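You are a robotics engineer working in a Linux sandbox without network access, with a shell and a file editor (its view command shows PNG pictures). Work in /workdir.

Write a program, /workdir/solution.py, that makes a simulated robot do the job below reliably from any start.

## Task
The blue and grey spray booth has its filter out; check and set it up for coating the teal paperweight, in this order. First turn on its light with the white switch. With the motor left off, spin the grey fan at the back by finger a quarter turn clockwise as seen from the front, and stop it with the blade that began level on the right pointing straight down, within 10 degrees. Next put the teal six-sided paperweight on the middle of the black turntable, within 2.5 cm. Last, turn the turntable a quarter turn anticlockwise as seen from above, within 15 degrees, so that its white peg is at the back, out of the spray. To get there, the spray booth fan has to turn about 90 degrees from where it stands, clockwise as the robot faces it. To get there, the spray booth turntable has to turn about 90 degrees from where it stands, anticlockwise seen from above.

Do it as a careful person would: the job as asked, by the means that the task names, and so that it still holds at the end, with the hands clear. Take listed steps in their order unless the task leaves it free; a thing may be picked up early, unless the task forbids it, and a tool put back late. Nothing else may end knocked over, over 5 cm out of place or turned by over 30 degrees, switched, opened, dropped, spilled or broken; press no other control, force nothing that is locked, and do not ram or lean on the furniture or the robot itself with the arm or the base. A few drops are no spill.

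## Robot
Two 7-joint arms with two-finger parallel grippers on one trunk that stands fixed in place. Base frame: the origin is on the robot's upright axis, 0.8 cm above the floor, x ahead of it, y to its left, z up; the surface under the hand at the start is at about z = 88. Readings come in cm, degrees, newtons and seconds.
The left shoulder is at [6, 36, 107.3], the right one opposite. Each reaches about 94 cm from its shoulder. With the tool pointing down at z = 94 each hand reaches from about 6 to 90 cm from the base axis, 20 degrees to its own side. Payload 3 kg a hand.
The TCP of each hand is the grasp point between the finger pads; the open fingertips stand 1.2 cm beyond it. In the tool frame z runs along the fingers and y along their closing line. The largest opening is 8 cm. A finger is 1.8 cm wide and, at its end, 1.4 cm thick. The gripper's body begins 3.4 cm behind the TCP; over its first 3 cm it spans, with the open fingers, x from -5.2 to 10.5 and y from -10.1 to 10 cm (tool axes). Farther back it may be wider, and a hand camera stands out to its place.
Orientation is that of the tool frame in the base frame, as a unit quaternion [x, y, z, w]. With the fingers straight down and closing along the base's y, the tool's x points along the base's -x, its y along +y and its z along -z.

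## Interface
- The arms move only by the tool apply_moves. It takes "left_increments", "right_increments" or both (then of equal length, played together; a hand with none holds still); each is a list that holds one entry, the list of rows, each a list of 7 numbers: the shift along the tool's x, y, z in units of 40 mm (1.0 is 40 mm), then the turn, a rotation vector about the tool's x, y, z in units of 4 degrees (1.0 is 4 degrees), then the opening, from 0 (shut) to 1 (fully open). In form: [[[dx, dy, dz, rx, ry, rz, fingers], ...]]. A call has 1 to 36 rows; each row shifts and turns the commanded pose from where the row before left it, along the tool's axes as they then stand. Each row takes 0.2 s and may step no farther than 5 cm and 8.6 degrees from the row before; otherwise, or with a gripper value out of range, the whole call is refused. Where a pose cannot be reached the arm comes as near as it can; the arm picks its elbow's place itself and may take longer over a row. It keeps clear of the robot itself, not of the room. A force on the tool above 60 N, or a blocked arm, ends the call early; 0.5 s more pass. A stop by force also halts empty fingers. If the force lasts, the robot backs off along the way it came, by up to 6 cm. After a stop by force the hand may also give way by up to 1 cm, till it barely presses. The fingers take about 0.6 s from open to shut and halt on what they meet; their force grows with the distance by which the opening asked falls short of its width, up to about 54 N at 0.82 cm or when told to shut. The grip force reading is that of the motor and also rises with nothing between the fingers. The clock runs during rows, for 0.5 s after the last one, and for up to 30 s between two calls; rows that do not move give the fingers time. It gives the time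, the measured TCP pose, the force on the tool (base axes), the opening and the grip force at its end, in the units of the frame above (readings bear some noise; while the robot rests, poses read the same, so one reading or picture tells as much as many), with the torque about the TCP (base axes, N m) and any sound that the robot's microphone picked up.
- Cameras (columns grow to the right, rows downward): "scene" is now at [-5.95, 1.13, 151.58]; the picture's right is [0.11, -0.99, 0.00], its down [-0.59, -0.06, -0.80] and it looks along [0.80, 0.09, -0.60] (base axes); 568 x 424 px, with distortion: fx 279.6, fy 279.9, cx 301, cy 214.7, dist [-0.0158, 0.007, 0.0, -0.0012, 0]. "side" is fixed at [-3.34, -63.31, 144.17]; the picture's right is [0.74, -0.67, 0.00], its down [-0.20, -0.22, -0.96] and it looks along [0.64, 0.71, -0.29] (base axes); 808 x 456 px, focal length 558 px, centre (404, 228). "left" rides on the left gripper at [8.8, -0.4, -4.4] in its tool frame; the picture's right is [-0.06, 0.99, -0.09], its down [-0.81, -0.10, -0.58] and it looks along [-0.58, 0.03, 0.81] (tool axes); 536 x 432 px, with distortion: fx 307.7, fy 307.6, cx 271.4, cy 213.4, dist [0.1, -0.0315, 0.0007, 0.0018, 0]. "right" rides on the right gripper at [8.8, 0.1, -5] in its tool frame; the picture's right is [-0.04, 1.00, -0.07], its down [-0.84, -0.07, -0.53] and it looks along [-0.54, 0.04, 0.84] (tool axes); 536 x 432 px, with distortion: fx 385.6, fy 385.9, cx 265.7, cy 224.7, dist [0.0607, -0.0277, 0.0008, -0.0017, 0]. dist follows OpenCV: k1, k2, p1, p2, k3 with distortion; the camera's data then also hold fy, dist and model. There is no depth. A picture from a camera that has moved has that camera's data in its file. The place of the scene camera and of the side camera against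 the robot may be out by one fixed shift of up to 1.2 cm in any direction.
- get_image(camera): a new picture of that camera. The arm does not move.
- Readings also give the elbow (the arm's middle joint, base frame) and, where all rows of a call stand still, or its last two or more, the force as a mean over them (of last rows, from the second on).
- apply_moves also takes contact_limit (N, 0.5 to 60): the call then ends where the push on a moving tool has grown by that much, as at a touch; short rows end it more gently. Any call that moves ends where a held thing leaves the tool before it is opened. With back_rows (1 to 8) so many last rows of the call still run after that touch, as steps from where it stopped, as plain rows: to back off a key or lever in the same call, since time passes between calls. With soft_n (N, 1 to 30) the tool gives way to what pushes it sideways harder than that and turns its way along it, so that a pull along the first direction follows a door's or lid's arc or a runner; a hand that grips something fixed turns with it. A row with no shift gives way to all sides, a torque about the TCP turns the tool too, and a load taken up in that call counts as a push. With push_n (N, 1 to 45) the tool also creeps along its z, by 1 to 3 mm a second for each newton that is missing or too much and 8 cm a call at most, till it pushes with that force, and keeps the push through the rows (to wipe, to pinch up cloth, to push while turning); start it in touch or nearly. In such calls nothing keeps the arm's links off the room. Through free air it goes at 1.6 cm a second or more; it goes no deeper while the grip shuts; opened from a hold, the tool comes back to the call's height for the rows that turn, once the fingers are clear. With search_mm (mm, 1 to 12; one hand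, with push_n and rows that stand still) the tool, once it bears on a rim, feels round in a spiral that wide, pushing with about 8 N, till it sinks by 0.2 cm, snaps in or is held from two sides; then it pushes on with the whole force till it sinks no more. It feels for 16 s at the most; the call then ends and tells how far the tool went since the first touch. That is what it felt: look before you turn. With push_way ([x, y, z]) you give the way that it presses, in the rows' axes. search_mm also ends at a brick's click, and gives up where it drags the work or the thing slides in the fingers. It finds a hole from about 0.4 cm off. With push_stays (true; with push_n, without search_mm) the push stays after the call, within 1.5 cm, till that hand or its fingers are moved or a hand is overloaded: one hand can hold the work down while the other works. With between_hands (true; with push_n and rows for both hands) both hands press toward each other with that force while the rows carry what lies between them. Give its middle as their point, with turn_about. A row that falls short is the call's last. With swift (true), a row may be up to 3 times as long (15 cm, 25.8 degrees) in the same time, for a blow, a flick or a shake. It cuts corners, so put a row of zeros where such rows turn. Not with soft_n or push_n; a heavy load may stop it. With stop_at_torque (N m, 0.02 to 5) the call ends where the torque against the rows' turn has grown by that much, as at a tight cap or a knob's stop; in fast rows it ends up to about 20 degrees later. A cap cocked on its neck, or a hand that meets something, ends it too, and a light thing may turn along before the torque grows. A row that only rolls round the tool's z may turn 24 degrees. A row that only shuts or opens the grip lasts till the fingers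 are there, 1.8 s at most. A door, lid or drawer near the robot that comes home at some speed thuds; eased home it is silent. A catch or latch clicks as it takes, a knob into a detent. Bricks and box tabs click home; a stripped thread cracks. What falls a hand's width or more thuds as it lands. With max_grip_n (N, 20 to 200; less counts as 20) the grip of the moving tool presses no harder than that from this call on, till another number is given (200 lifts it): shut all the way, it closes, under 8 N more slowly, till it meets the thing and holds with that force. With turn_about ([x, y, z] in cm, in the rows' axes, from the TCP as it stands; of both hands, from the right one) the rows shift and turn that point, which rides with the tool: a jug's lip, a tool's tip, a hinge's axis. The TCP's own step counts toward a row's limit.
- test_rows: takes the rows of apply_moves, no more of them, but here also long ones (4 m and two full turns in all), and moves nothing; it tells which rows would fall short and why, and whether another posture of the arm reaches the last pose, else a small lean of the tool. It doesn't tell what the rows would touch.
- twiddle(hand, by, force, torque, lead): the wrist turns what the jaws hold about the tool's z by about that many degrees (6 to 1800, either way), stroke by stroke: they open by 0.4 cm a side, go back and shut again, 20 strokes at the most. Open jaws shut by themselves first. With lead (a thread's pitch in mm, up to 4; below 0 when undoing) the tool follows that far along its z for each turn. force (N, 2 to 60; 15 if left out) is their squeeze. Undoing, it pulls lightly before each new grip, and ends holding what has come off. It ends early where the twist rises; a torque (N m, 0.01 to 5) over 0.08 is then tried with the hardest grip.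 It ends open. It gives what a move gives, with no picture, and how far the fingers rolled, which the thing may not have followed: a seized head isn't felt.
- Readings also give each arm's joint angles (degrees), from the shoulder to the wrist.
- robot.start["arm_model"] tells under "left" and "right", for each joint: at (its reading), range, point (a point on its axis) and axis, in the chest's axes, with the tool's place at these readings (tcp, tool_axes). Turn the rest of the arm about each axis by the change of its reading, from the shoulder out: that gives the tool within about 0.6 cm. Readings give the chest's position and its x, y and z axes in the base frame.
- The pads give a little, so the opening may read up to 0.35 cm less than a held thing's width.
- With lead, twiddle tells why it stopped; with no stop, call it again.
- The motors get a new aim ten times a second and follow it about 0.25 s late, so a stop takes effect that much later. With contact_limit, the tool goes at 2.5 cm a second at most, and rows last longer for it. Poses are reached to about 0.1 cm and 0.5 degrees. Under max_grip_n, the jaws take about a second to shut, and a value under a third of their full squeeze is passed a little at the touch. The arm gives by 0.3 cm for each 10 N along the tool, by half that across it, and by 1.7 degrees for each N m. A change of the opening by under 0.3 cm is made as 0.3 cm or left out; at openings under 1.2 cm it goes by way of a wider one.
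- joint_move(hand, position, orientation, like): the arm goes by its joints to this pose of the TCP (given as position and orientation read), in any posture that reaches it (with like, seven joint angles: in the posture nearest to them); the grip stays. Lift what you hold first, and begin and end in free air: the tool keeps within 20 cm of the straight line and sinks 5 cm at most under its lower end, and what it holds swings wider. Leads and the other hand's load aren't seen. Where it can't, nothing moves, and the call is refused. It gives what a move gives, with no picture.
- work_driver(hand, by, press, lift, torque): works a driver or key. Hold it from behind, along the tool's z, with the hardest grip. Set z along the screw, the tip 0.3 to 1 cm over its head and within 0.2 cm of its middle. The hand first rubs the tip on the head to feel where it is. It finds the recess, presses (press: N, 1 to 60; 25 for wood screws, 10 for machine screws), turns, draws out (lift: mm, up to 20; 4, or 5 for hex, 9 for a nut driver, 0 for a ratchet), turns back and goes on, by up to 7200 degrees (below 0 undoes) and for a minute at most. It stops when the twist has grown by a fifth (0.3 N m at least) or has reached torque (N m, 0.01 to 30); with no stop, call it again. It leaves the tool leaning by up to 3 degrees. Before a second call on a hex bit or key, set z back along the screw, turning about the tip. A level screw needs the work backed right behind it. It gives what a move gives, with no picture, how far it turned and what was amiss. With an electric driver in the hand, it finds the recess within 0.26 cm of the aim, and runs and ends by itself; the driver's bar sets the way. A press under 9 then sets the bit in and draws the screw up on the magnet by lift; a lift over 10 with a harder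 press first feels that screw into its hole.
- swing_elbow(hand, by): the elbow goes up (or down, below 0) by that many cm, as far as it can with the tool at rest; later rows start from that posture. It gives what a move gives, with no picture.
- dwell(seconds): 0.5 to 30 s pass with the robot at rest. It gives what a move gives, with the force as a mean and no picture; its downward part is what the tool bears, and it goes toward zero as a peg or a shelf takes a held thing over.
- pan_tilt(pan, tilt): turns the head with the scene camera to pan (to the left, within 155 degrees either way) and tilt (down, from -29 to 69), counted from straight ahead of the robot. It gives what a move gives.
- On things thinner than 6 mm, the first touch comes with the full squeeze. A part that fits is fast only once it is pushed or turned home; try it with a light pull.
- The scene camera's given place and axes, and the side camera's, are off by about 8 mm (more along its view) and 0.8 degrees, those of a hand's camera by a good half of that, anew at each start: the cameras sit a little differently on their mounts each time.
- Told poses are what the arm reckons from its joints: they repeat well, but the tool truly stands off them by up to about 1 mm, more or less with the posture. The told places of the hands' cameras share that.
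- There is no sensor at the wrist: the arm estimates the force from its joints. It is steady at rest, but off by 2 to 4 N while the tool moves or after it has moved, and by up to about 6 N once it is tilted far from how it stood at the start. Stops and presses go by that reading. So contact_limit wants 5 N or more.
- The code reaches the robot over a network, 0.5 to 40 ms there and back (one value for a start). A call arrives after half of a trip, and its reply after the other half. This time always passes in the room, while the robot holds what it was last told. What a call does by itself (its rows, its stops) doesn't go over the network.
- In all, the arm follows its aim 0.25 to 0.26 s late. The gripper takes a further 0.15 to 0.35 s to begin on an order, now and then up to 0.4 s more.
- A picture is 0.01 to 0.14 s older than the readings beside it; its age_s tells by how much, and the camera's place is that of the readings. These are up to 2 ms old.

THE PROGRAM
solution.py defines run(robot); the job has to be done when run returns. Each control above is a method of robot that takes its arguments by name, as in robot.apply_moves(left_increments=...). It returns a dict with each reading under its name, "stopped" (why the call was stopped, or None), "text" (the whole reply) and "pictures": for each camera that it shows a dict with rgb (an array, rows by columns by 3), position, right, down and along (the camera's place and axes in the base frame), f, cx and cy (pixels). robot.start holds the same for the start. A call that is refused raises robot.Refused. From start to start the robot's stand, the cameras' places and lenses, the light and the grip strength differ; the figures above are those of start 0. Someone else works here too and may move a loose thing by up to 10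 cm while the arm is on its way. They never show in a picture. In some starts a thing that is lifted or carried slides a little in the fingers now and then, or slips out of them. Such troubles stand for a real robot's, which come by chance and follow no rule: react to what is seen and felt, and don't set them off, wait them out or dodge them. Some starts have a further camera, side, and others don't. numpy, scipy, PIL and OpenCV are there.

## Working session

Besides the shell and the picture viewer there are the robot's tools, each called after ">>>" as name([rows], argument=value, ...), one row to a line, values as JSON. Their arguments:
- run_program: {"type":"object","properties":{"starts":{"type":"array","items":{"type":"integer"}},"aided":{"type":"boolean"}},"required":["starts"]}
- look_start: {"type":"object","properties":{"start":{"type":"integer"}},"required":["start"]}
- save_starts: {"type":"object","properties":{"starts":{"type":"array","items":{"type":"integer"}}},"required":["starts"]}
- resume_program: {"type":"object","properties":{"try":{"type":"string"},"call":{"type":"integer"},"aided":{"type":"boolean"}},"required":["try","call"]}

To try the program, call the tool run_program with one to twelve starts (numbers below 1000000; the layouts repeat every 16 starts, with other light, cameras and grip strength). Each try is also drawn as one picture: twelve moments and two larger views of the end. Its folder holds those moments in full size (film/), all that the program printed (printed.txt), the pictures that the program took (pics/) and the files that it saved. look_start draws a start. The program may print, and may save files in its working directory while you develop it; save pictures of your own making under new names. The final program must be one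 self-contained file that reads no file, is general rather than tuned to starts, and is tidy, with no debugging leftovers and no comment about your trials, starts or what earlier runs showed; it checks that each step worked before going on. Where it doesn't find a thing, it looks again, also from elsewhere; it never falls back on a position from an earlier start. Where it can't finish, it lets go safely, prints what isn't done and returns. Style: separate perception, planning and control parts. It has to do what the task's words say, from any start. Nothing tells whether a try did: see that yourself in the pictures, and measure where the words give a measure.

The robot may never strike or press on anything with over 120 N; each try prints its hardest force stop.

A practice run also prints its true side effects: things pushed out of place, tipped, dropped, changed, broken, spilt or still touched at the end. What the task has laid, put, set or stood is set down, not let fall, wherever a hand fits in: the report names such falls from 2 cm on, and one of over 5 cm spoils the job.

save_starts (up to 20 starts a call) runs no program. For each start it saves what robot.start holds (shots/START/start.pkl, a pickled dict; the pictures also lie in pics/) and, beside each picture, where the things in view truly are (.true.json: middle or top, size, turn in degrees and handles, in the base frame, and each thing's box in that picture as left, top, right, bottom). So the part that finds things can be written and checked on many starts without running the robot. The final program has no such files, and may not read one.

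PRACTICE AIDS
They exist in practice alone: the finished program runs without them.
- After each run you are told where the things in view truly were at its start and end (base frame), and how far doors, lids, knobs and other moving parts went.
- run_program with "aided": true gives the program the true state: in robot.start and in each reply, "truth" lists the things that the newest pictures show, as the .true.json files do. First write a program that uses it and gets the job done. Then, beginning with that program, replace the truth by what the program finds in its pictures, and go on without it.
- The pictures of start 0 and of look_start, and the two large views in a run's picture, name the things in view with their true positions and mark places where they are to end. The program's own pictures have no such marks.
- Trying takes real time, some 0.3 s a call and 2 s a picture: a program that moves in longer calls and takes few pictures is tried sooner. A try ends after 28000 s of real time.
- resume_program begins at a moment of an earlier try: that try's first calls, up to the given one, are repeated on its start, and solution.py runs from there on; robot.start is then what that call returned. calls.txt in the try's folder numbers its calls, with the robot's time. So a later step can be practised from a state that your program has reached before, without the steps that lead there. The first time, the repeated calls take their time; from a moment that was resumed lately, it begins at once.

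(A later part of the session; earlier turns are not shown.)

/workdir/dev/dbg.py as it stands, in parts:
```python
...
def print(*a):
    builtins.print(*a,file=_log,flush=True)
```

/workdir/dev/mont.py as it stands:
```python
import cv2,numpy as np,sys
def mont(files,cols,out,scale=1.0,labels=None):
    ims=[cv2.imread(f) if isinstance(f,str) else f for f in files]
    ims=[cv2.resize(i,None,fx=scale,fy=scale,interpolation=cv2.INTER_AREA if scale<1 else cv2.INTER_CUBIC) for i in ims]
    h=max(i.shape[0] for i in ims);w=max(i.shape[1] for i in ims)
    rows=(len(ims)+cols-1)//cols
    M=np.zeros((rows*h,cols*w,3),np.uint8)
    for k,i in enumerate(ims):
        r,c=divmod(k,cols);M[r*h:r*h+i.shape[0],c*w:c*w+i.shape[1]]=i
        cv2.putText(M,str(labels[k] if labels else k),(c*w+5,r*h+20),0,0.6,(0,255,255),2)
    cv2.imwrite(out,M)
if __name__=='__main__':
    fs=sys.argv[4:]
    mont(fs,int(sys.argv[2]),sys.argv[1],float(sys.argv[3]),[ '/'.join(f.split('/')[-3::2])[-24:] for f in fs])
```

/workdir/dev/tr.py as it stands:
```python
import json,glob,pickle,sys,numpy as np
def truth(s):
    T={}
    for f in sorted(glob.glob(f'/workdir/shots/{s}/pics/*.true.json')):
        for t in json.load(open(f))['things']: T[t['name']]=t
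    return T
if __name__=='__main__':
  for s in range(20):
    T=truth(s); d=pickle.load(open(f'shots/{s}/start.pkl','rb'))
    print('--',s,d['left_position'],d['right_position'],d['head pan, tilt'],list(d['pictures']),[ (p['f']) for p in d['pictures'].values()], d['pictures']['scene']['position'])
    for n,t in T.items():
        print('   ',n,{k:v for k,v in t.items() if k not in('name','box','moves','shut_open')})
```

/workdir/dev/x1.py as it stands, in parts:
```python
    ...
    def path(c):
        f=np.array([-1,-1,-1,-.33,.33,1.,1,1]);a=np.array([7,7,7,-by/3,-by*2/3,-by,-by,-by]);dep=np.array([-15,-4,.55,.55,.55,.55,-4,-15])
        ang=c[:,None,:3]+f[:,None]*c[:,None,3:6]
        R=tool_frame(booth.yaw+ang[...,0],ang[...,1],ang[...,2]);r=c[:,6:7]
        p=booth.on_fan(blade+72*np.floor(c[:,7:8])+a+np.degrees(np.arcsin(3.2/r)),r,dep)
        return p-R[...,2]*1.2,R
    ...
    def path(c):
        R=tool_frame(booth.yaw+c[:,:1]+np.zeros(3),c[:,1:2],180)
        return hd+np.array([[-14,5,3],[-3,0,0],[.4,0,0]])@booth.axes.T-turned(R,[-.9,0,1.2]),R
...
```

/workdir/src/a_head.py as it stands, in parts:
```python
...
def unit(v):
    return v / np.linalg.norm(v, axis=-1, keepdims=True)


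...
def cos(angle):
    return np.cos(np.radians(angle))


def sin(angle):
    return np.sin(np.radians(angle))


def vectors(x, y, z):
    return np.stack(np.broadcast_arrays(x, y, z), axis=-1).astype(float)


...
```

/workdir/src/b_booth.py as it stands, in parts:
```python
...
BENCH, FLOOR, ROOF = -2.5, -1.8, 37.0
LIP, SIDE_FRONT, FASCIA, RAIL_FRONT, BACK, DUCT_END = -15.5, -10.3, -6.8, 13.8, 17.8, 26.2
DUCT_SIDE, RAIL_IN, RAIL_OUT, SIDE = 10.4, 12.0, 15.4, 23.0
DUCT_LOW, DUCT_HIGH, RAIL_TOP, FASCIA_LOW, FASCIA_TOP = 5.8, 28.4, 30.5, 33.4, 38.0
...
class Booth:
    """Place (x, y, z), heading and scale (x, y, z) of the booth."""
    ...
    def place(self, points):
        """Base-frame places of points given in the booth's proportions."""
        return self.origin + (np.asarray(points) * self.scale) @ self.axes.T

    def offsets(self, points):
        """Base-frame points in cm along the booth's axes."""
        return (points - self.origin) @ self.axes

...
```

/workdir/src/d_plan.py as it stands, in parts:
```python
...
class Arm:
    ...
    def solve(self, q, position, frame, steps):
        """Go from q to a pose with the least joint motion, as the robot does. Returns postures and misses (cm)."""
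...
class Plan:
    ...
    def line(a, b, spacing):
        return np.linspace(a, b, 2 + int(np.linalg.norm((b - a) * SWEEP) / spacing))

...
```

View /workdir/dev/m1.png

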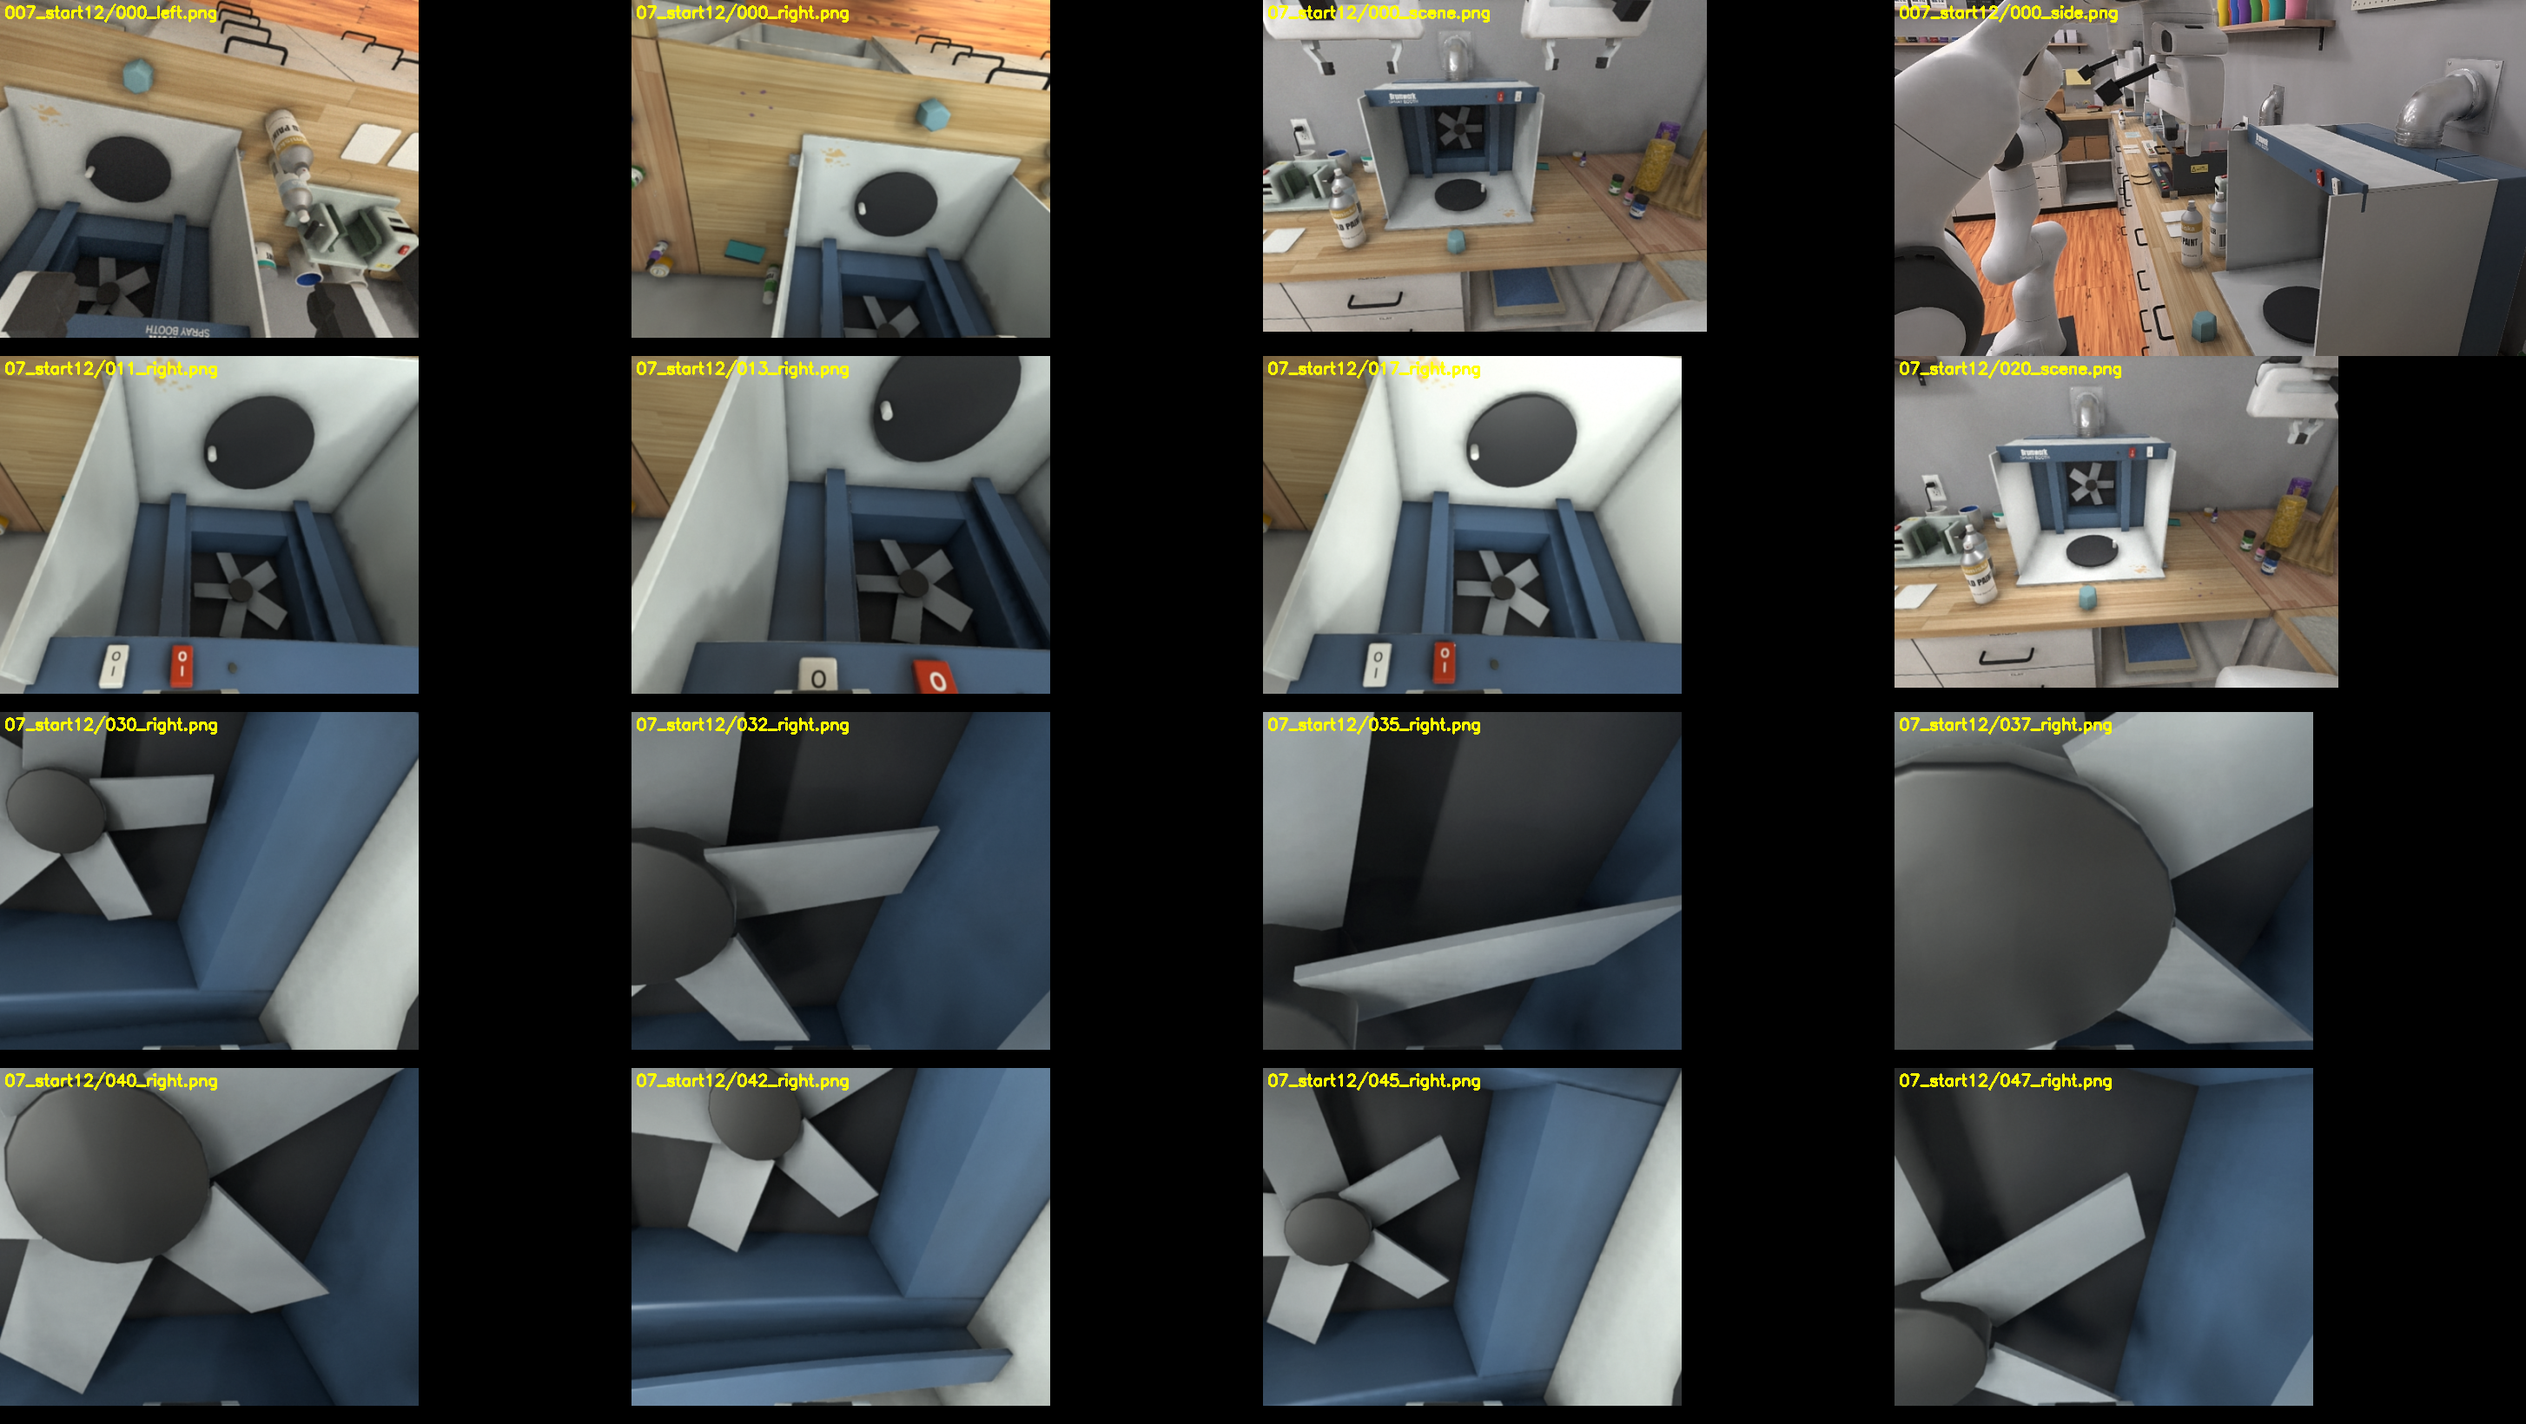

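View /workdir/dev/m2.png

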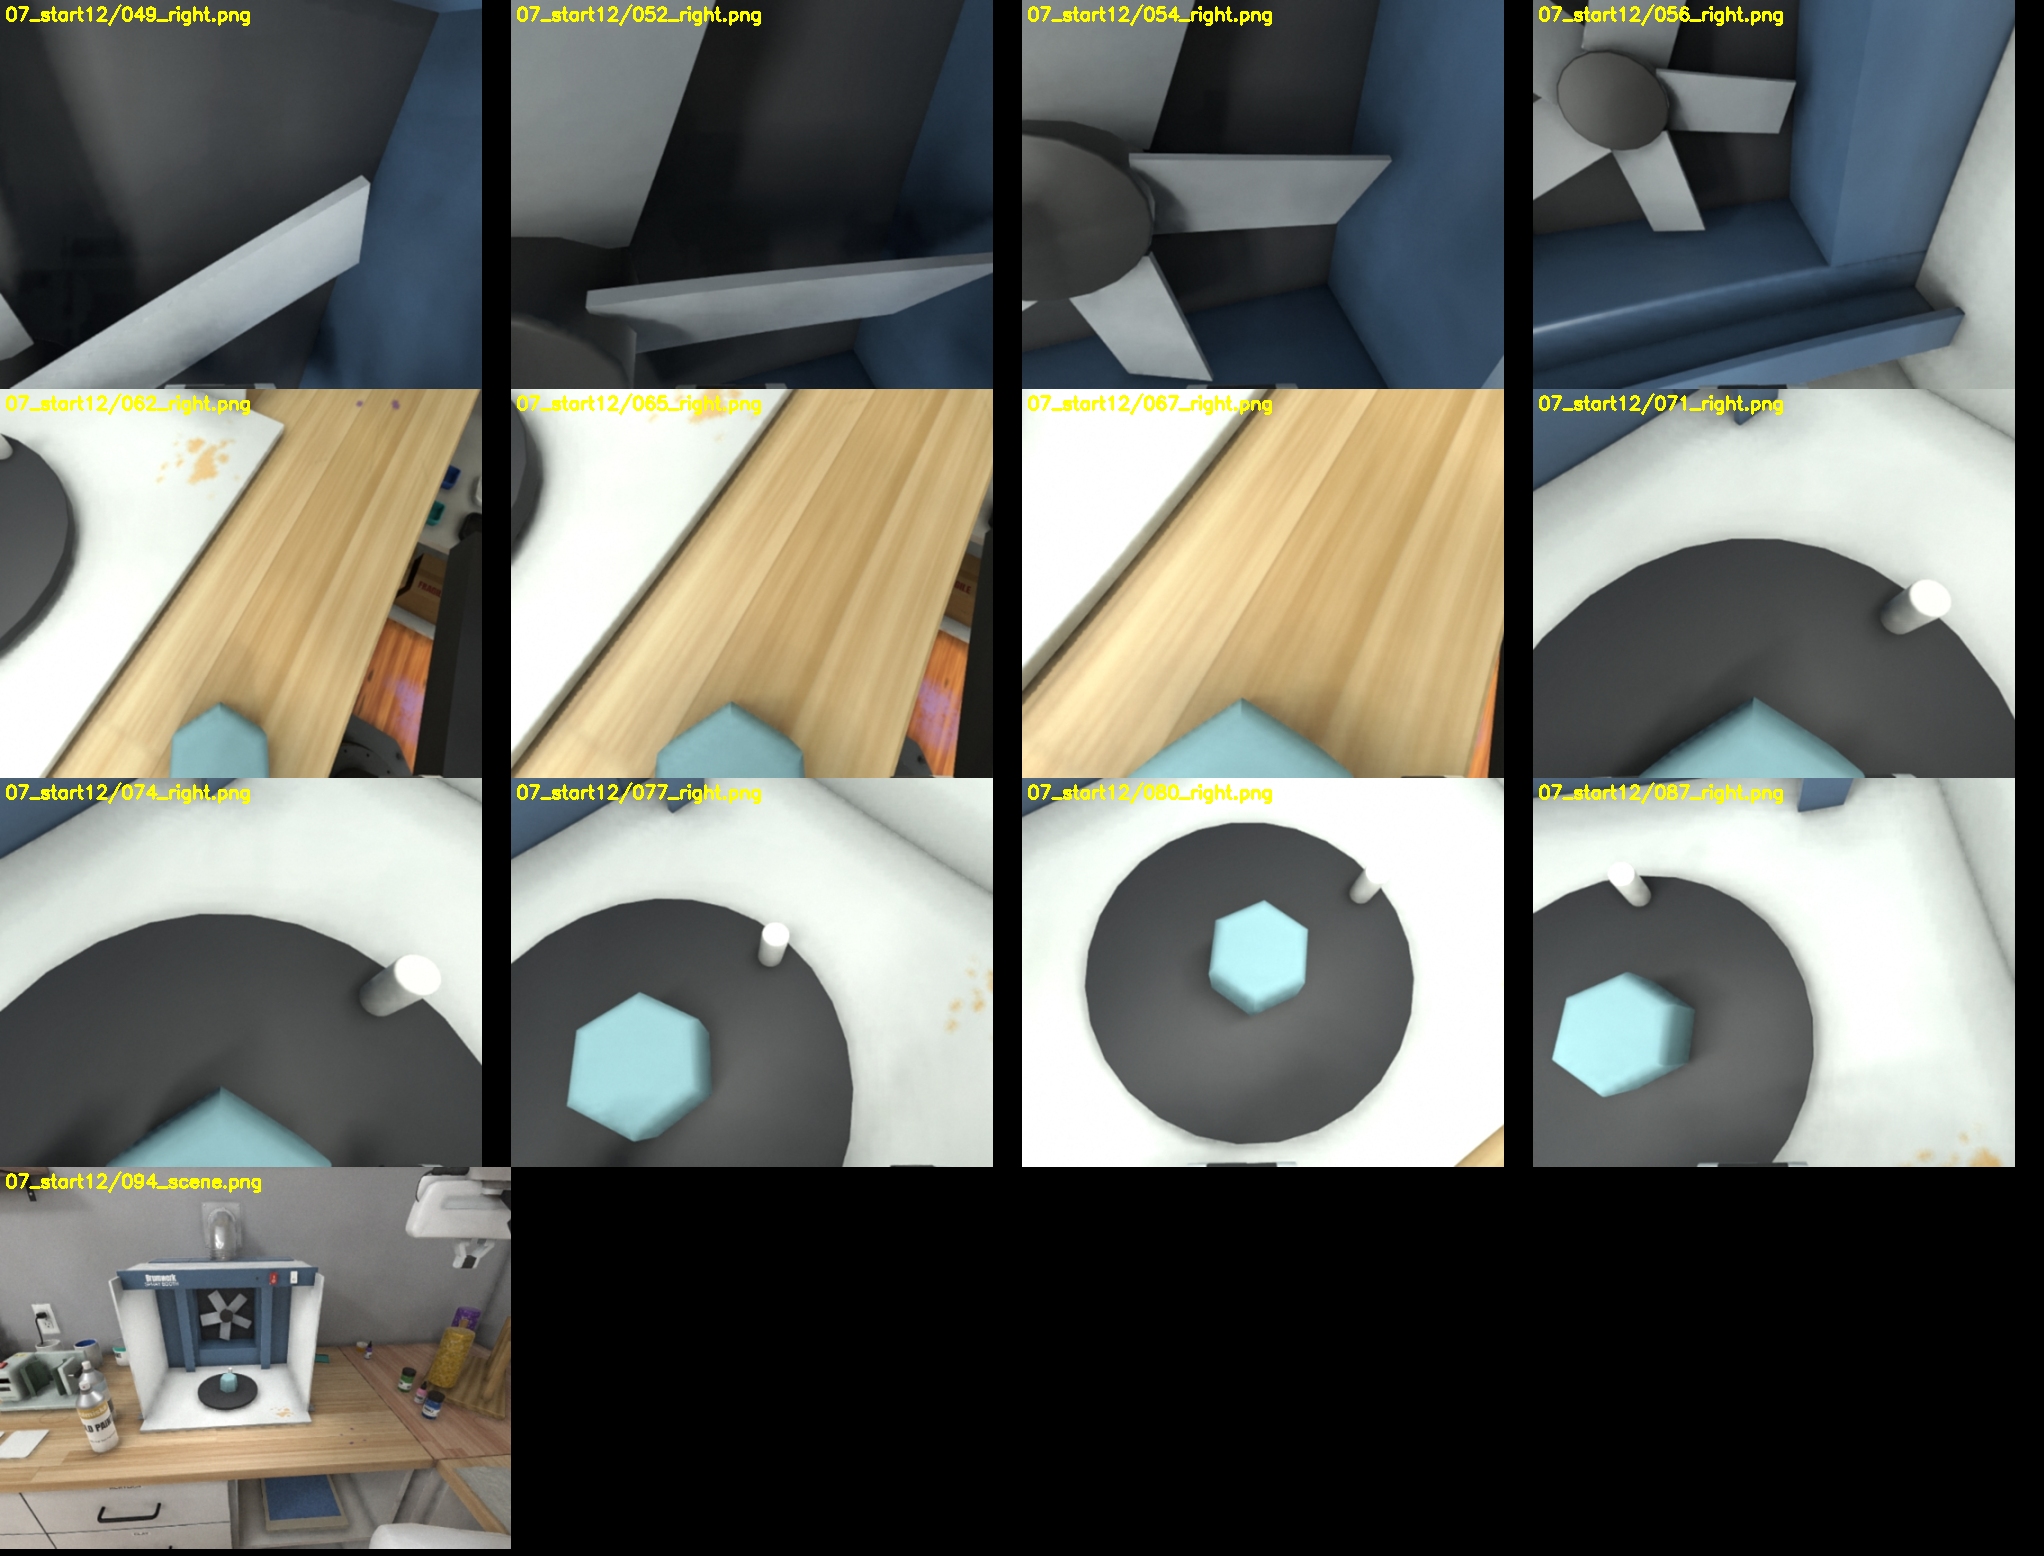

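```bash
cd /workdir && cat > /tmp/q.py <<'E'
import sys;sys.path.insert(0,'dev')
from tr import *
T=truth(0)
for n,t in T.items(): print(n,t)
for s in range(20):
    T=truth(s);tt=T['top of the spray booth turntable'];sw=T['spray booth light switch'];f=T.get('spray booth fan');pw=T['dull resin paperweight']
    print(s,'sh %.3f'%(tt['size'][0]/11.7),'sz %.3f'%((sw['centre'][2]-tt['top'][2])/35.8),'fan',f and f.get('size'),'sw',sw.get('size'),'tt',T.get('spray booth turntable',{}).get('size'),'pw',pw['size'])
d=pickle.load(open('shots/0/start.pkl','rb'));print({k:v for k,v in d['pictures']['right'].items() if k!='rgb'});print({k:v for k,v in d['pictures']['side'].items() if k!='rgb'})
E
python /tmp/q.py
```

```text
spray booth light switch {'name': 'spray booth light switch', 'centre': [58.5, -17.6, 126.3], 'handles': [[58.0, -17.6, 127.0]], 'moves': 'turns', 'axis': [-0.02, 1.0, 0.0], 'pivot': [58.8, -17.6, 126.3], 'now': -0.0, 'shut_open': [0.0, 24.0], 'box': [505, 178, 517, 198]}
spray booth fan {'name': 'spray booth fan', 'centre': [87.6, 0.6, 107.6], 'moves': 'turns', 'axis': [1.0, 0.02, 0.0], 'pivot': [87.6, 0.6, 107.6], 'now': -0.0, 'shut_open': [0.0, 360.0], 'box': [487, 200, 523, 264]}
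dull resin paperweight {'name': 'dull resin paperweight', 'centre': [41.9, 0.5, 90.4], 'size': [5.2, 6.0, 4.7], 'yaw': 91.0, 'tilt': 0, 'foot_top_z': [88.0, 92.7], 'box': [331, 378, 364, 420]}
top of the spray booth turntable {'name': 'top of the spray booth turntable', 'top': [65.2, 0.1, 90.5], 'size': [11.7, 11.7], 'yaw': -89.0}
spray booth turntable {'name': 'spray booth turntable', 'centre': [65.2, 0.0, 90.0], 'handles': [[65.4, -8.2, 92.2]], 'moves': 'turns', 'axis': [0.0, 0.0, 1.0], 'pivot': [65.2, 0.1, 90.1], 'now': 0.0, 'shut_open': [0.0, 360.0], 'box': [396, 327, 499, 383]}
spray booth fan switch {'name': 'spray booth fan switch', 'centre': [58.4, -12.7, 126.3], 'handles': [[57.9, -12.8, 127.0]], 'moves': 'turns', 'axis': [-0.02, 1.0, 0.0], 'pivot': [58.7, -12.7, 126.3], 'now': -0.0, 'shut_open': [0.0, 24.0], 'box': [479, 173, 490, 192]}
can of gold spray paint button {'name': 'can of gold spray paint button', 'centre': [43.5, 31.0, 106.3], 'handles': [[43.5, 31.0, 107.0]], 'moves': 'slides', 'axis': [0.0, 0.0, -1.0], 'now': -0.0, 'shut_open': [0.0, 0.3], 'box': [255, 252, 264, 262]}
can of clear sealer button {'name': 'can of clear sealer button', 'centre': [60.4, 28.7, 106.3], 'handles': [[60.4, 28.7, 107.0]], 'moves': 'slides', 'axis': [0.0, 0.0, -1.0], 'now': -0.0, 'shut_open': [0.0, 0.3]}
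0 sh 1.000 sz 1.000 fan None sw None tt None pw [5.2, 6.0, 4.7]
1 sh 0.957 sz 0.899 fan None sw None tt None pw [4.7, 5.4, 4.4]
2 sh 1.051 sz 1.034 fan None sw None tt None pw [5.1, 5.9, 5.1]
3 sh 0.966 sz 0.939 fan None sw None tt None pw [5.2, 6.0, 4.3]
4 sh 1.060 sz 1.036 fan None sw None tt None pw [5.6, 6.4, 4.8]
5 sh 1.060 sz 1.059 fan None sw None tt None pw [5.6, 6.5, 4.8]
6 sh 0.949 sz 0.863 fan None sw None tt None pw [4.7, 5.4, 4.3]
7 sh 1.051 sz 0.941 fan None sw None tt None pw [5.0, 5.8, 4.2]
8 sh 1.077 sz 1.075 fan None sw None tt None pw [5.3, 6.1, 5.2]
9 sh 0.991 sz 1.006 fan None sw None tt None pw [5.2, 6.0, 5.0]
10 sh 0.940 sz 0.866 fan None sw None tt None pw [4.8, 5.6, 3.8]
11 sh 1.000 sz 0.944 fan None sw None tt None pw [5.2, 6.0, 4.3]
12 sh 1.094 sz 1.095 fan None sw None tt None pw [5.4, 6.2, 5.1]
13 sh 0.957 sz 0.964 fan None sw None tt None pw [4.5, 5.2, 4.6]
14 sh 0.949 sz 0.972 fan None sw None tt None pw [4.9, 5.6, 4.3]
15 sh 0.991 sz 0.930 fan None sw None tt None pw [5.3, 6.1, 4.3]
16 sh 1.000 sz 1.000 fan None sw None tt None pw [5.2, 6.0, 4.7]
17 sh 0.957 sz 0.899 fan None sw None tt None pw [4.7, 5.4, 4.4]
18 sh 1.051 sz 1.034 fan None sw None tt None pw [5.1, 5.9, 5.1]
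19 sh 0.966 sz 0.939 fan None sw None tt None pw [5.2, 6.0, 4.3]
{'position': array([ 31.62, -26.65, 147.01]), 'right': array([0.0372, 0.9969, 0.0696]), 'down': array([ 0.8419, -0.0687,  0.5352]), 'along': array([ 0.5383,  0.0387, -0.8419]), 'f': 385.6, 'cx': 265.7, 'cy': 224.7, 'fy': 385.9, 'dist': array([ 0.0607, -0.0277,  0.0008, -0.0017,  0.    ]), 'model': 'radial', 'age_s': 0.025}
{'position': array([ -3.34, -63.31, 144.17]), 'right': array([ 0.7404, -0.6722,  0.    ]), 'down': array([-0.1965, -0.2164, -0.9563]), 'along': array([ 0.6428,  0.708 , -0.2923]), 'f': 558.0, 'cx': 404.0, 'cy': 228.0, 'age_s': 0.119}
```

```bash
cd /workdir && cat > src/c_see.py <<'E'
# ======================================================================================================
# Perception
# ======================================================================================================

PAINTS = {"white": (190, 195, 190), "blue": (45, 70, 100), "black": (42, 42, 42), "grey": (115, 120, 120),
          "red": (150, 45, 35), "teal": (100, 150, 155), "wood": (185, 155, 110)}
CAMERAS = ("scene", "left", "right")


class View:
    """One picture, with the place of the camera that took it."""

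    def __init__(self, camera, picture):
        self.camera = camera
        self.rgb = cv2.GaussianBlur(np.asarray(picture["rgb"], np.float32), (0, 0), 0.8)
        self.size = np.array(self.rgb.shape[1::-1])
        self.focal = np.array([picture["f"], picture.get("fy", picture["f"])])
        self.centre = np.array([picture["cx"], picture["cy"]])
        self.dist = np.array(picture.get("dist", np.zeros(5)), float)
        axes = np.array([picture["right"], picture["down"], picture["along"]], float).T
        self.told = np.array(picture["position"], float), Rotation.from_matrix(axes).as_matrix()
        self.position, self.axes = self.told

    def remount(self, error):
        """Allow for the shift and the turn by which the camera sits off its told place."""
        position, axes = self.told
        self.position, self.axes = position + axes @ error[:3], axes @ cv2.Rodrigues(np.radians(error[3:]))[0]
        return self

    def project(self, points):
        local = (points - self.position) @ self.axes
        x, y = (np.clip(local[..., i] / np.maximum(local[..., 2], 0.01), -1.5, 1.5) for i in (0, 1))
        k1, k2, p1, p2, k3 = self.dist
        r2 = x * x + y * y
        swell = 1 + r2 * (k1 + r2 * (k2 + r2 * k3)) + 2 * (p1 * y + p2 * x)
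        return np.stack([x * swell + p2 * r2, y * swell + p1 * r2], -1) * self.focal + self.centre

    def rays(self, pixels):
        flat = cv2.undistortPoints(((pixels - self.centre) / self.focal)[:, None], np.eye(3), self.dist)[:, 0]
        return np.c_[flat, np.ones(len(flat))] @ self.axes.T

    def holds(self, pixels, border=2):
        return ((pixels >= border) & (pixels < self.size - 1 - border)).all(-1)

    def colours(self, pixels):
        where = [pixels[..., 1], pixels[..., 0]]
        return np.stack([map_coordinates(self.rgb[..., i], where, order=1, mode="nearest") for i in range(3)], -1)


def paints_seen(solids, eye, points):
    """The colour of the first solid on the ray to each point; NaN where there is none."""
    rays = (points - eye).reshape(-1, 3)
    depth, colours = np.full(len(rays), np.inf), np.full(rays.shape, np.nan)
    for paint, corners in solids:
        planes = np.unique(ConvexHull(corners.reshape(-1, 3) - eye).equations.round(7), axis=0)
        slope = planes[:, :3] @ rays.T + 1e-12
        crossing = -planes[:, 3:] / slope
        enter, leave = np.where(slope < 0, crossing, 0).max(0), np.where(slope > 0, crossing, np.inf).min(0)
        first = (enter < leave) & (enter < depth)
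        depth[first], colours[first] = enter[first], PAINTS.get(paint, np.nan)
    return colours.reshape(points.shape)


class Outline:
    """Points on the edges of solids where two paints meet in a view, and where the picture shows those edges."""

    def __init__(self, view, solids, backdrop, reach, spacing):
        corners = self._corners(solids)
        edges, first = [], 0
        for _, rings in solids:
            index = first + np.arange(rings.size // 3).reshape(2, -1)
            edges += [*zip(index.flat, np.roll(index, 1, 1).flat), *zip(*index)]
            first += index.size
        edges = np.array(edges)
        counts = 1 + (np.linalg.norm(corners[edges[:, 0]] - corners[edges[:, 1]], axis=1) / spacing).astype(int)
        self.ends = np.repeat(edges, counts, axis=0)
        self.share = np.concatenate([(np.arange(count) + 0.5) / count for count in counts])[:, None]
        self._keep(view.holds(view.project(self._points(corners)), 5))

        points = self._points(corners)
        rays = points - view.position
        pixel_size = np.linalg.norm(rays, axis=1) / view.focal[0]
        across = unit(np.cross(rays, corners[self.ends[:, 0]] - points)) * pixel_size[:, None]
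        far_before, before, after, far_after = paints_seen(
            solids + backdrop, view.position, points + np.multiply.outer([-2.5, -0.02, 0.02, 2.5], across))
        plain = (far_before == before).all(1) & (after == far_after).all(1) & (before != after).any(1)
        self._keep(plain)

        pixels = view.project(points[plain])
        self.normals = unit(view.project((points + across)[plain]) - pixels)
        offsets, self.seen = self._steepest(view, pixels, (after - before)[plain], reach)
        self.found = pixels + offsets[:, None] * self.normals
        self.doubt = np.hypot(0.4, 0.06 / pixel_size[plain])

    @staticmethod
    def _corners(solids):
        return np.concatenate([corners.reshape(-1, 3) for _, corners in solids])

    def _keep(self, wanted):
        self.ends, self.share = self.ends[wanted], self.share[wanted]

    def _points(self, corners):
        return corners[self.ends[:, 0]] * self.share + corners[self.ends[:, 1]] * (1 - self.share)

    def _steepest(self, view, pixels, contrast, reach):
        steps = np.arange(-reach - 2, reach + 2.1, 0.5)
        profiles = np.einsum("nkc,nc->nk", view.colours(pixels[:, None] + steps[:, None] * self.normals[:, None]),
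                             contrast / (contrast ** 2).sum(1, keepdims=True))
        rise, steps = profiles[:, 4:] - profiles[:, :-4], steps[2:-2]
        peak = 1 + (rise * np.exp(-0.5 * (steps / reach) ** 2))[:, 1:-1].argmax(1)
        for _ in range(2):
            trio = np.take_along_axis(rise, peak[:, None] + [-1, 0, 1], 1)
            peak = np.clip(peak + trio.argmax(1) - 1, 1, len(steps) - 2)
        low, top, high = np.take_along_axis(rise, peak[:, None] + [-1, 0, 1], 1).T
        seen = (top > 0.08) & (top > low) & (top >= high)
        return steps[peak] + seen * 0.25 * (high - low) / np.maximum(2 * top - low - high, 1e-9), seen

    def misses(self, view, solids):
        """By how many pixels each point stands off its edge."""
        return ((view.project(self._points(self._corners(solids))) - self.found) * self.normals).sum(1)


def fit_edges(scenes, values, guess, spread, reaches, backdrop=(), spacing=1.0):
    """Adjust values till the edges of the solids lie on those in the pictures.

    scenes maps values to pairs of a view and solids. Returns the values and, for each view, how many points
    lie on an edge and how many should.
    """
    values, spread = np.array(values, float), np.array(spread, float)
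    for reach in reaches:
        outlines = [Outline(view, solids, list(backdrop), reach, spacing) for view, solids in scenes(values)]

        def misses(trial):
            return np.concatenate([outline.misses(*scene) for outline, scene in zip(outlines, scenes(trial))])

        seen = np.concatenate([outline.seen for outline in outlines])
        doubt = np.concatenate([outline.doubt for outline in outlines])
        miss = misses(values)
        effect = np.stack([(misses(values + 0.001 * change) - miss) / 0.001 for change in np.diag(spread)], 1)
        step = np.zeros(len(values))
        for leniency in np.geomspace(reach / 2, reach / 8, 6):
            weight = seen / (doubt ** 2 + (doubt * (miss + effect @ step) / np.hypot(doubt, leniency)) ** 2) / 10
            weighted = effect.T * weight
            step = -np.linalg.solve(weighted @ effect + np.eye(len(step)), weighted @ miss + (values - guess) / spread)
        values = values + step * spread
    hits = [outline.seen & (np.abs(outline.misses(*scene)) < 0.4 + 2 * outline.doubt)
            for outline, scene in zip(outlines, scenes(values))]
    return values, np.array([(hit.sum(), len(hit)) for hit in hits])


E
cat > dev/cal.py <<'E'
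import sys,glob,pickle,time
sys.path.insert(0,'/workdir/dev')
from scipy.spatial import ConvexHull
for f in ('a_head','b_booth','c_see'): exec(open(f'/workdir/src/{f}.py').read())
from mont import mont
np.set_printoptions(precision=2,suppress=True,linewidth=200)
C0=dict(FLOOR=-1.8,FASCIA=-6.8,FASCIA_LOW=33.4,FASCIA_TOP=38,BACK=17.8,DUCT_END=26.2,DUCT_SIDE=10.4,DUCT_LOW=5.8,DUCT_HIGH=28.4,SIDE=23,RAIL_FRONT=13.8,RAIL_IN=12,RAIL_OUT=15.4,TR=9.7,TB=-1.,
 FX=22.4,FR=9.6,BW=1.95,BP=21,HX=21.5,HR=2.5,SWX=-7.4,SWW=.85,SWH=1.4,FA=0,MID=0)
def box(x0,x1,y0,y1,z0,z1): return vectors([x0,x1,x1,x0],[y0,y0,y1,y1],[[z0],[z1]])
def shape(b,C,fan):
    globals().update(C)
    a=np.arange(24)*15.
    S=[('white',box(LIP,BACK,-SIDE,SIDE,BENCH,FLOOR)),('blue',box(FASCIA,FASCIA+.6,-SIDE,SIDE,FASCIA_LOW,FASCIA_TOP)),(None,box(FASCIA+.6,30,-SIDE,SIDE,35.5,FASCIA_TOP)),
     ('blue',box(BACK,DUCT_END,-SIDE,SIDE,FLOOR,DUCT_LOW)),('blue',box(BACK,DUCT_END,-SIDE,SIDE,DUCT_HIGH,35.5)),('black',box(DUCT_END,30,-DUCT_SIDE,DUCT_SIDE,DUCT_LOW,DUCT_HIGH)),
     ('black',vectors(TR*cos(a),TR*sin(a),[[TB],[0]]))]
    for s in(-1,1):
        S+=[('white',box(SIDE_FRONT,30,s*SIDE,s*(SIDE+.6),BENCH,FASCIA_LOW)),(None,box(SIDE_FRONT,30,s*(SIDE-1),s*(SIDE+.6),FASCIA_LOW,38)),('blue',box(BACK,DUCT_END,s*DUCT_SIDE,s*SIDE,DUCT_LOW,DUCT_HIGH)),('blue',box(RAIL_FRONT,RAIL_FRONT+.4,s*RAIL_IN,s*RAIL_OUT,FLOOR,RAIL_TOP)),
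        ('blue',box(RAIL_FRONT+.4,BACK,s*(RAIL_OUT-.4),s*RAIL_OUT,FLOOR,RAIL_TOP))]
    for p,y in(('white',-17.55),('red',-12.7)): S.append((p,box(SWX,FASCIA,y-SWW,y+SWW,35.8-SWH,35.8+SWH)))
    S=[(p,b.place(c+[0,MID*(i!=6 and i<len(S)-2),0])) for i,(p,c) in enumerate(S)]
    if fan is not None:
        k=b.scale[1];ctr=b.place([FX,0,17.1])
        S.append(('black',ctr+vectors([[(HX-FX)*k],[2.5]],HR*k*cos(a),HR*k*sin(a))@b.axes.T))
        bl=box(-.15,.15,-2,-FR,-BW,BW)*k
        for i in range(5):
            R=Rotation.from_euler('yx',[-BP,fan+FA+72*i],degrees=True).as_matrix()
            S.append(('grey',ctr+bl@(b.axes@R).T))
    return S
def true_booth(start):
    T={t['name']:t for t in start['truth']};tt=T['top of the spray booth turntable'];sh=tt['size'][0]/11.7
    return T,Booth([*tt['top'],tt['yaw']+90,sh,sh,(T['spray booth light switch']['centre'][2]-tt['top'][2])/35.8])
def load(run):
    V=[];fan=0
    for f in sorted(glob.glob(run+'/v*.pkl')):
        d=pickle.load(open(f,'rb'))
        if not V: T,b=true_booth(d)
        for t in d['truth']:
            if t['name']=='spray booth fan': fan=t['now']
        for c,p in d['pictures'].items():
            if c=='side': continue
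            v=View(c,p);v.fan=fan;v.name=f[-7:-4]+c;v.raw=p['rgb']
            if np.linalg.norm(v.position-b.place([22,0,17]))>9: V.append(v)
    return T,b,V
def draw(v,S,back=[],z=2,spacing=1.):
    im=cv2.resize(v.raw[...,::-1].astype(np.uint8),None,fx=z,fy=z,interpolation=cv2.INTER_CUBIC);o=Outline(v,S,back,4,spacing)
    P=v.project(o._points(o._corners(S)));m=o.misses(v,S)
    for p,n,e,s in zip(P,o.normals,m,o.seen):
        q=lambda x:tuple(np.round(((x+.5)*z-.5)*16).astype(int).tolist())
        if s: cv2.line(im,q(p),q(p-n*e*5),(0,255,255),1,cv2.LINE_AA,4)
        cv2.circle(im,q(p),20,(0,255,0) if s else (0,0,255),-1,cv2.LINE_AA,4)
    return im
if __name__=='__main__':
    T,b,V=load(sys.argv[1]);N=list(C0)
    def scenes(x):
        B=Booth(x[:7]);C=dict(zip(N,x[25:]));SS={f:shape(B,C,f) for f in {v.fan for v in V}}
        return [(v.remount(x[7+6*CAMERAS.index(v.camera):][:6]),SS[v.fan]) for v in V]
    g=np.r_[b.values,np.zeros(18),list(C0.values())];sp=np.r_[.03,.03,.03,.3,.002,.002,.002,[.7]*3,[.6]*3,([.4]*3+[.4]*3)*2,[3 if n=='BP' else .7 for n in N]]
    t=time.time();x,h=fit_edges(scenes,g,g,sp,(12,8,5,4,3,3));print(time.time()-t)
    print(x[:7]-g[:7],b.scale);print(x[7:25].reshape(3,6));print(' '.join(f'{n}={v:.2f}' for n,v in zip(N,x[25:])));print(' '.join(f'{v.name}:{a}/{c}' for v,(a,c) in zip(V,h)))
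    if len(sys.argv)>2:
        sc=scenes(x);I=[int(i) for i in sys.argv[2:]];mont([draw(*sc[i]) for i in I],2,'/workdir/dev/m1.png',1,[V[i].name for i in I])
E
export OMP_NUM_THREADS=1; python dev/cal.py runs/007_start12 0 3 7 10
```

```text
2.3243958950042725
[-0.03 -0.11  0.02  0.26 -0.    0.    0.  ] [1.09 1.09 1.09]
[[ 0.76  1.09 -1.05 -0.49 -0.48  0.28]
 [ 0.16 -0.15  0.88  0.38  0.37  0.45]
 [ 0.07 -0.69  1.22  0.16 -0.18 -0.77]]
FLOOR=-1.42 FASCIA=-6.52 FASCIA_LOW=33.67 FASCIA_TOP=38.00 BACK=17.37 DUCT_END=26.28 DUCT_SIDE=10.79 DUCT_LOW=5.76 DUCT_HIGH=28.30 SIDE=22.78 RAIL_FRONT=13.50 RAIL_IN=12.21 RAIL_OUT=15.56 TR=9.72 TB=-1.03 FX=22.59 FR=9.58 BW=2.01 BP=25.70 HX=21.57 HR=2.54 SWX=-7.63 SWW=0.72 SWH=1.24 FA=0.03 MID=-0.03
000scene:507/556 000right:313/346 000left:366/434 009right:426/508 011right:343/431 014right:300/509 017scene:546/556 025right:185/207 027right:93/108 033right:102/121 035right:158/201 037right:227/245 039right:63/101 041right:34/53 045right:81/110 047right:137/201 052right:19/25 054right:4/11 056right:0/0 059right:27/58 062right:45/47 064right:64/66 067right:81/82 072right:40/61 078scene:536/542
```

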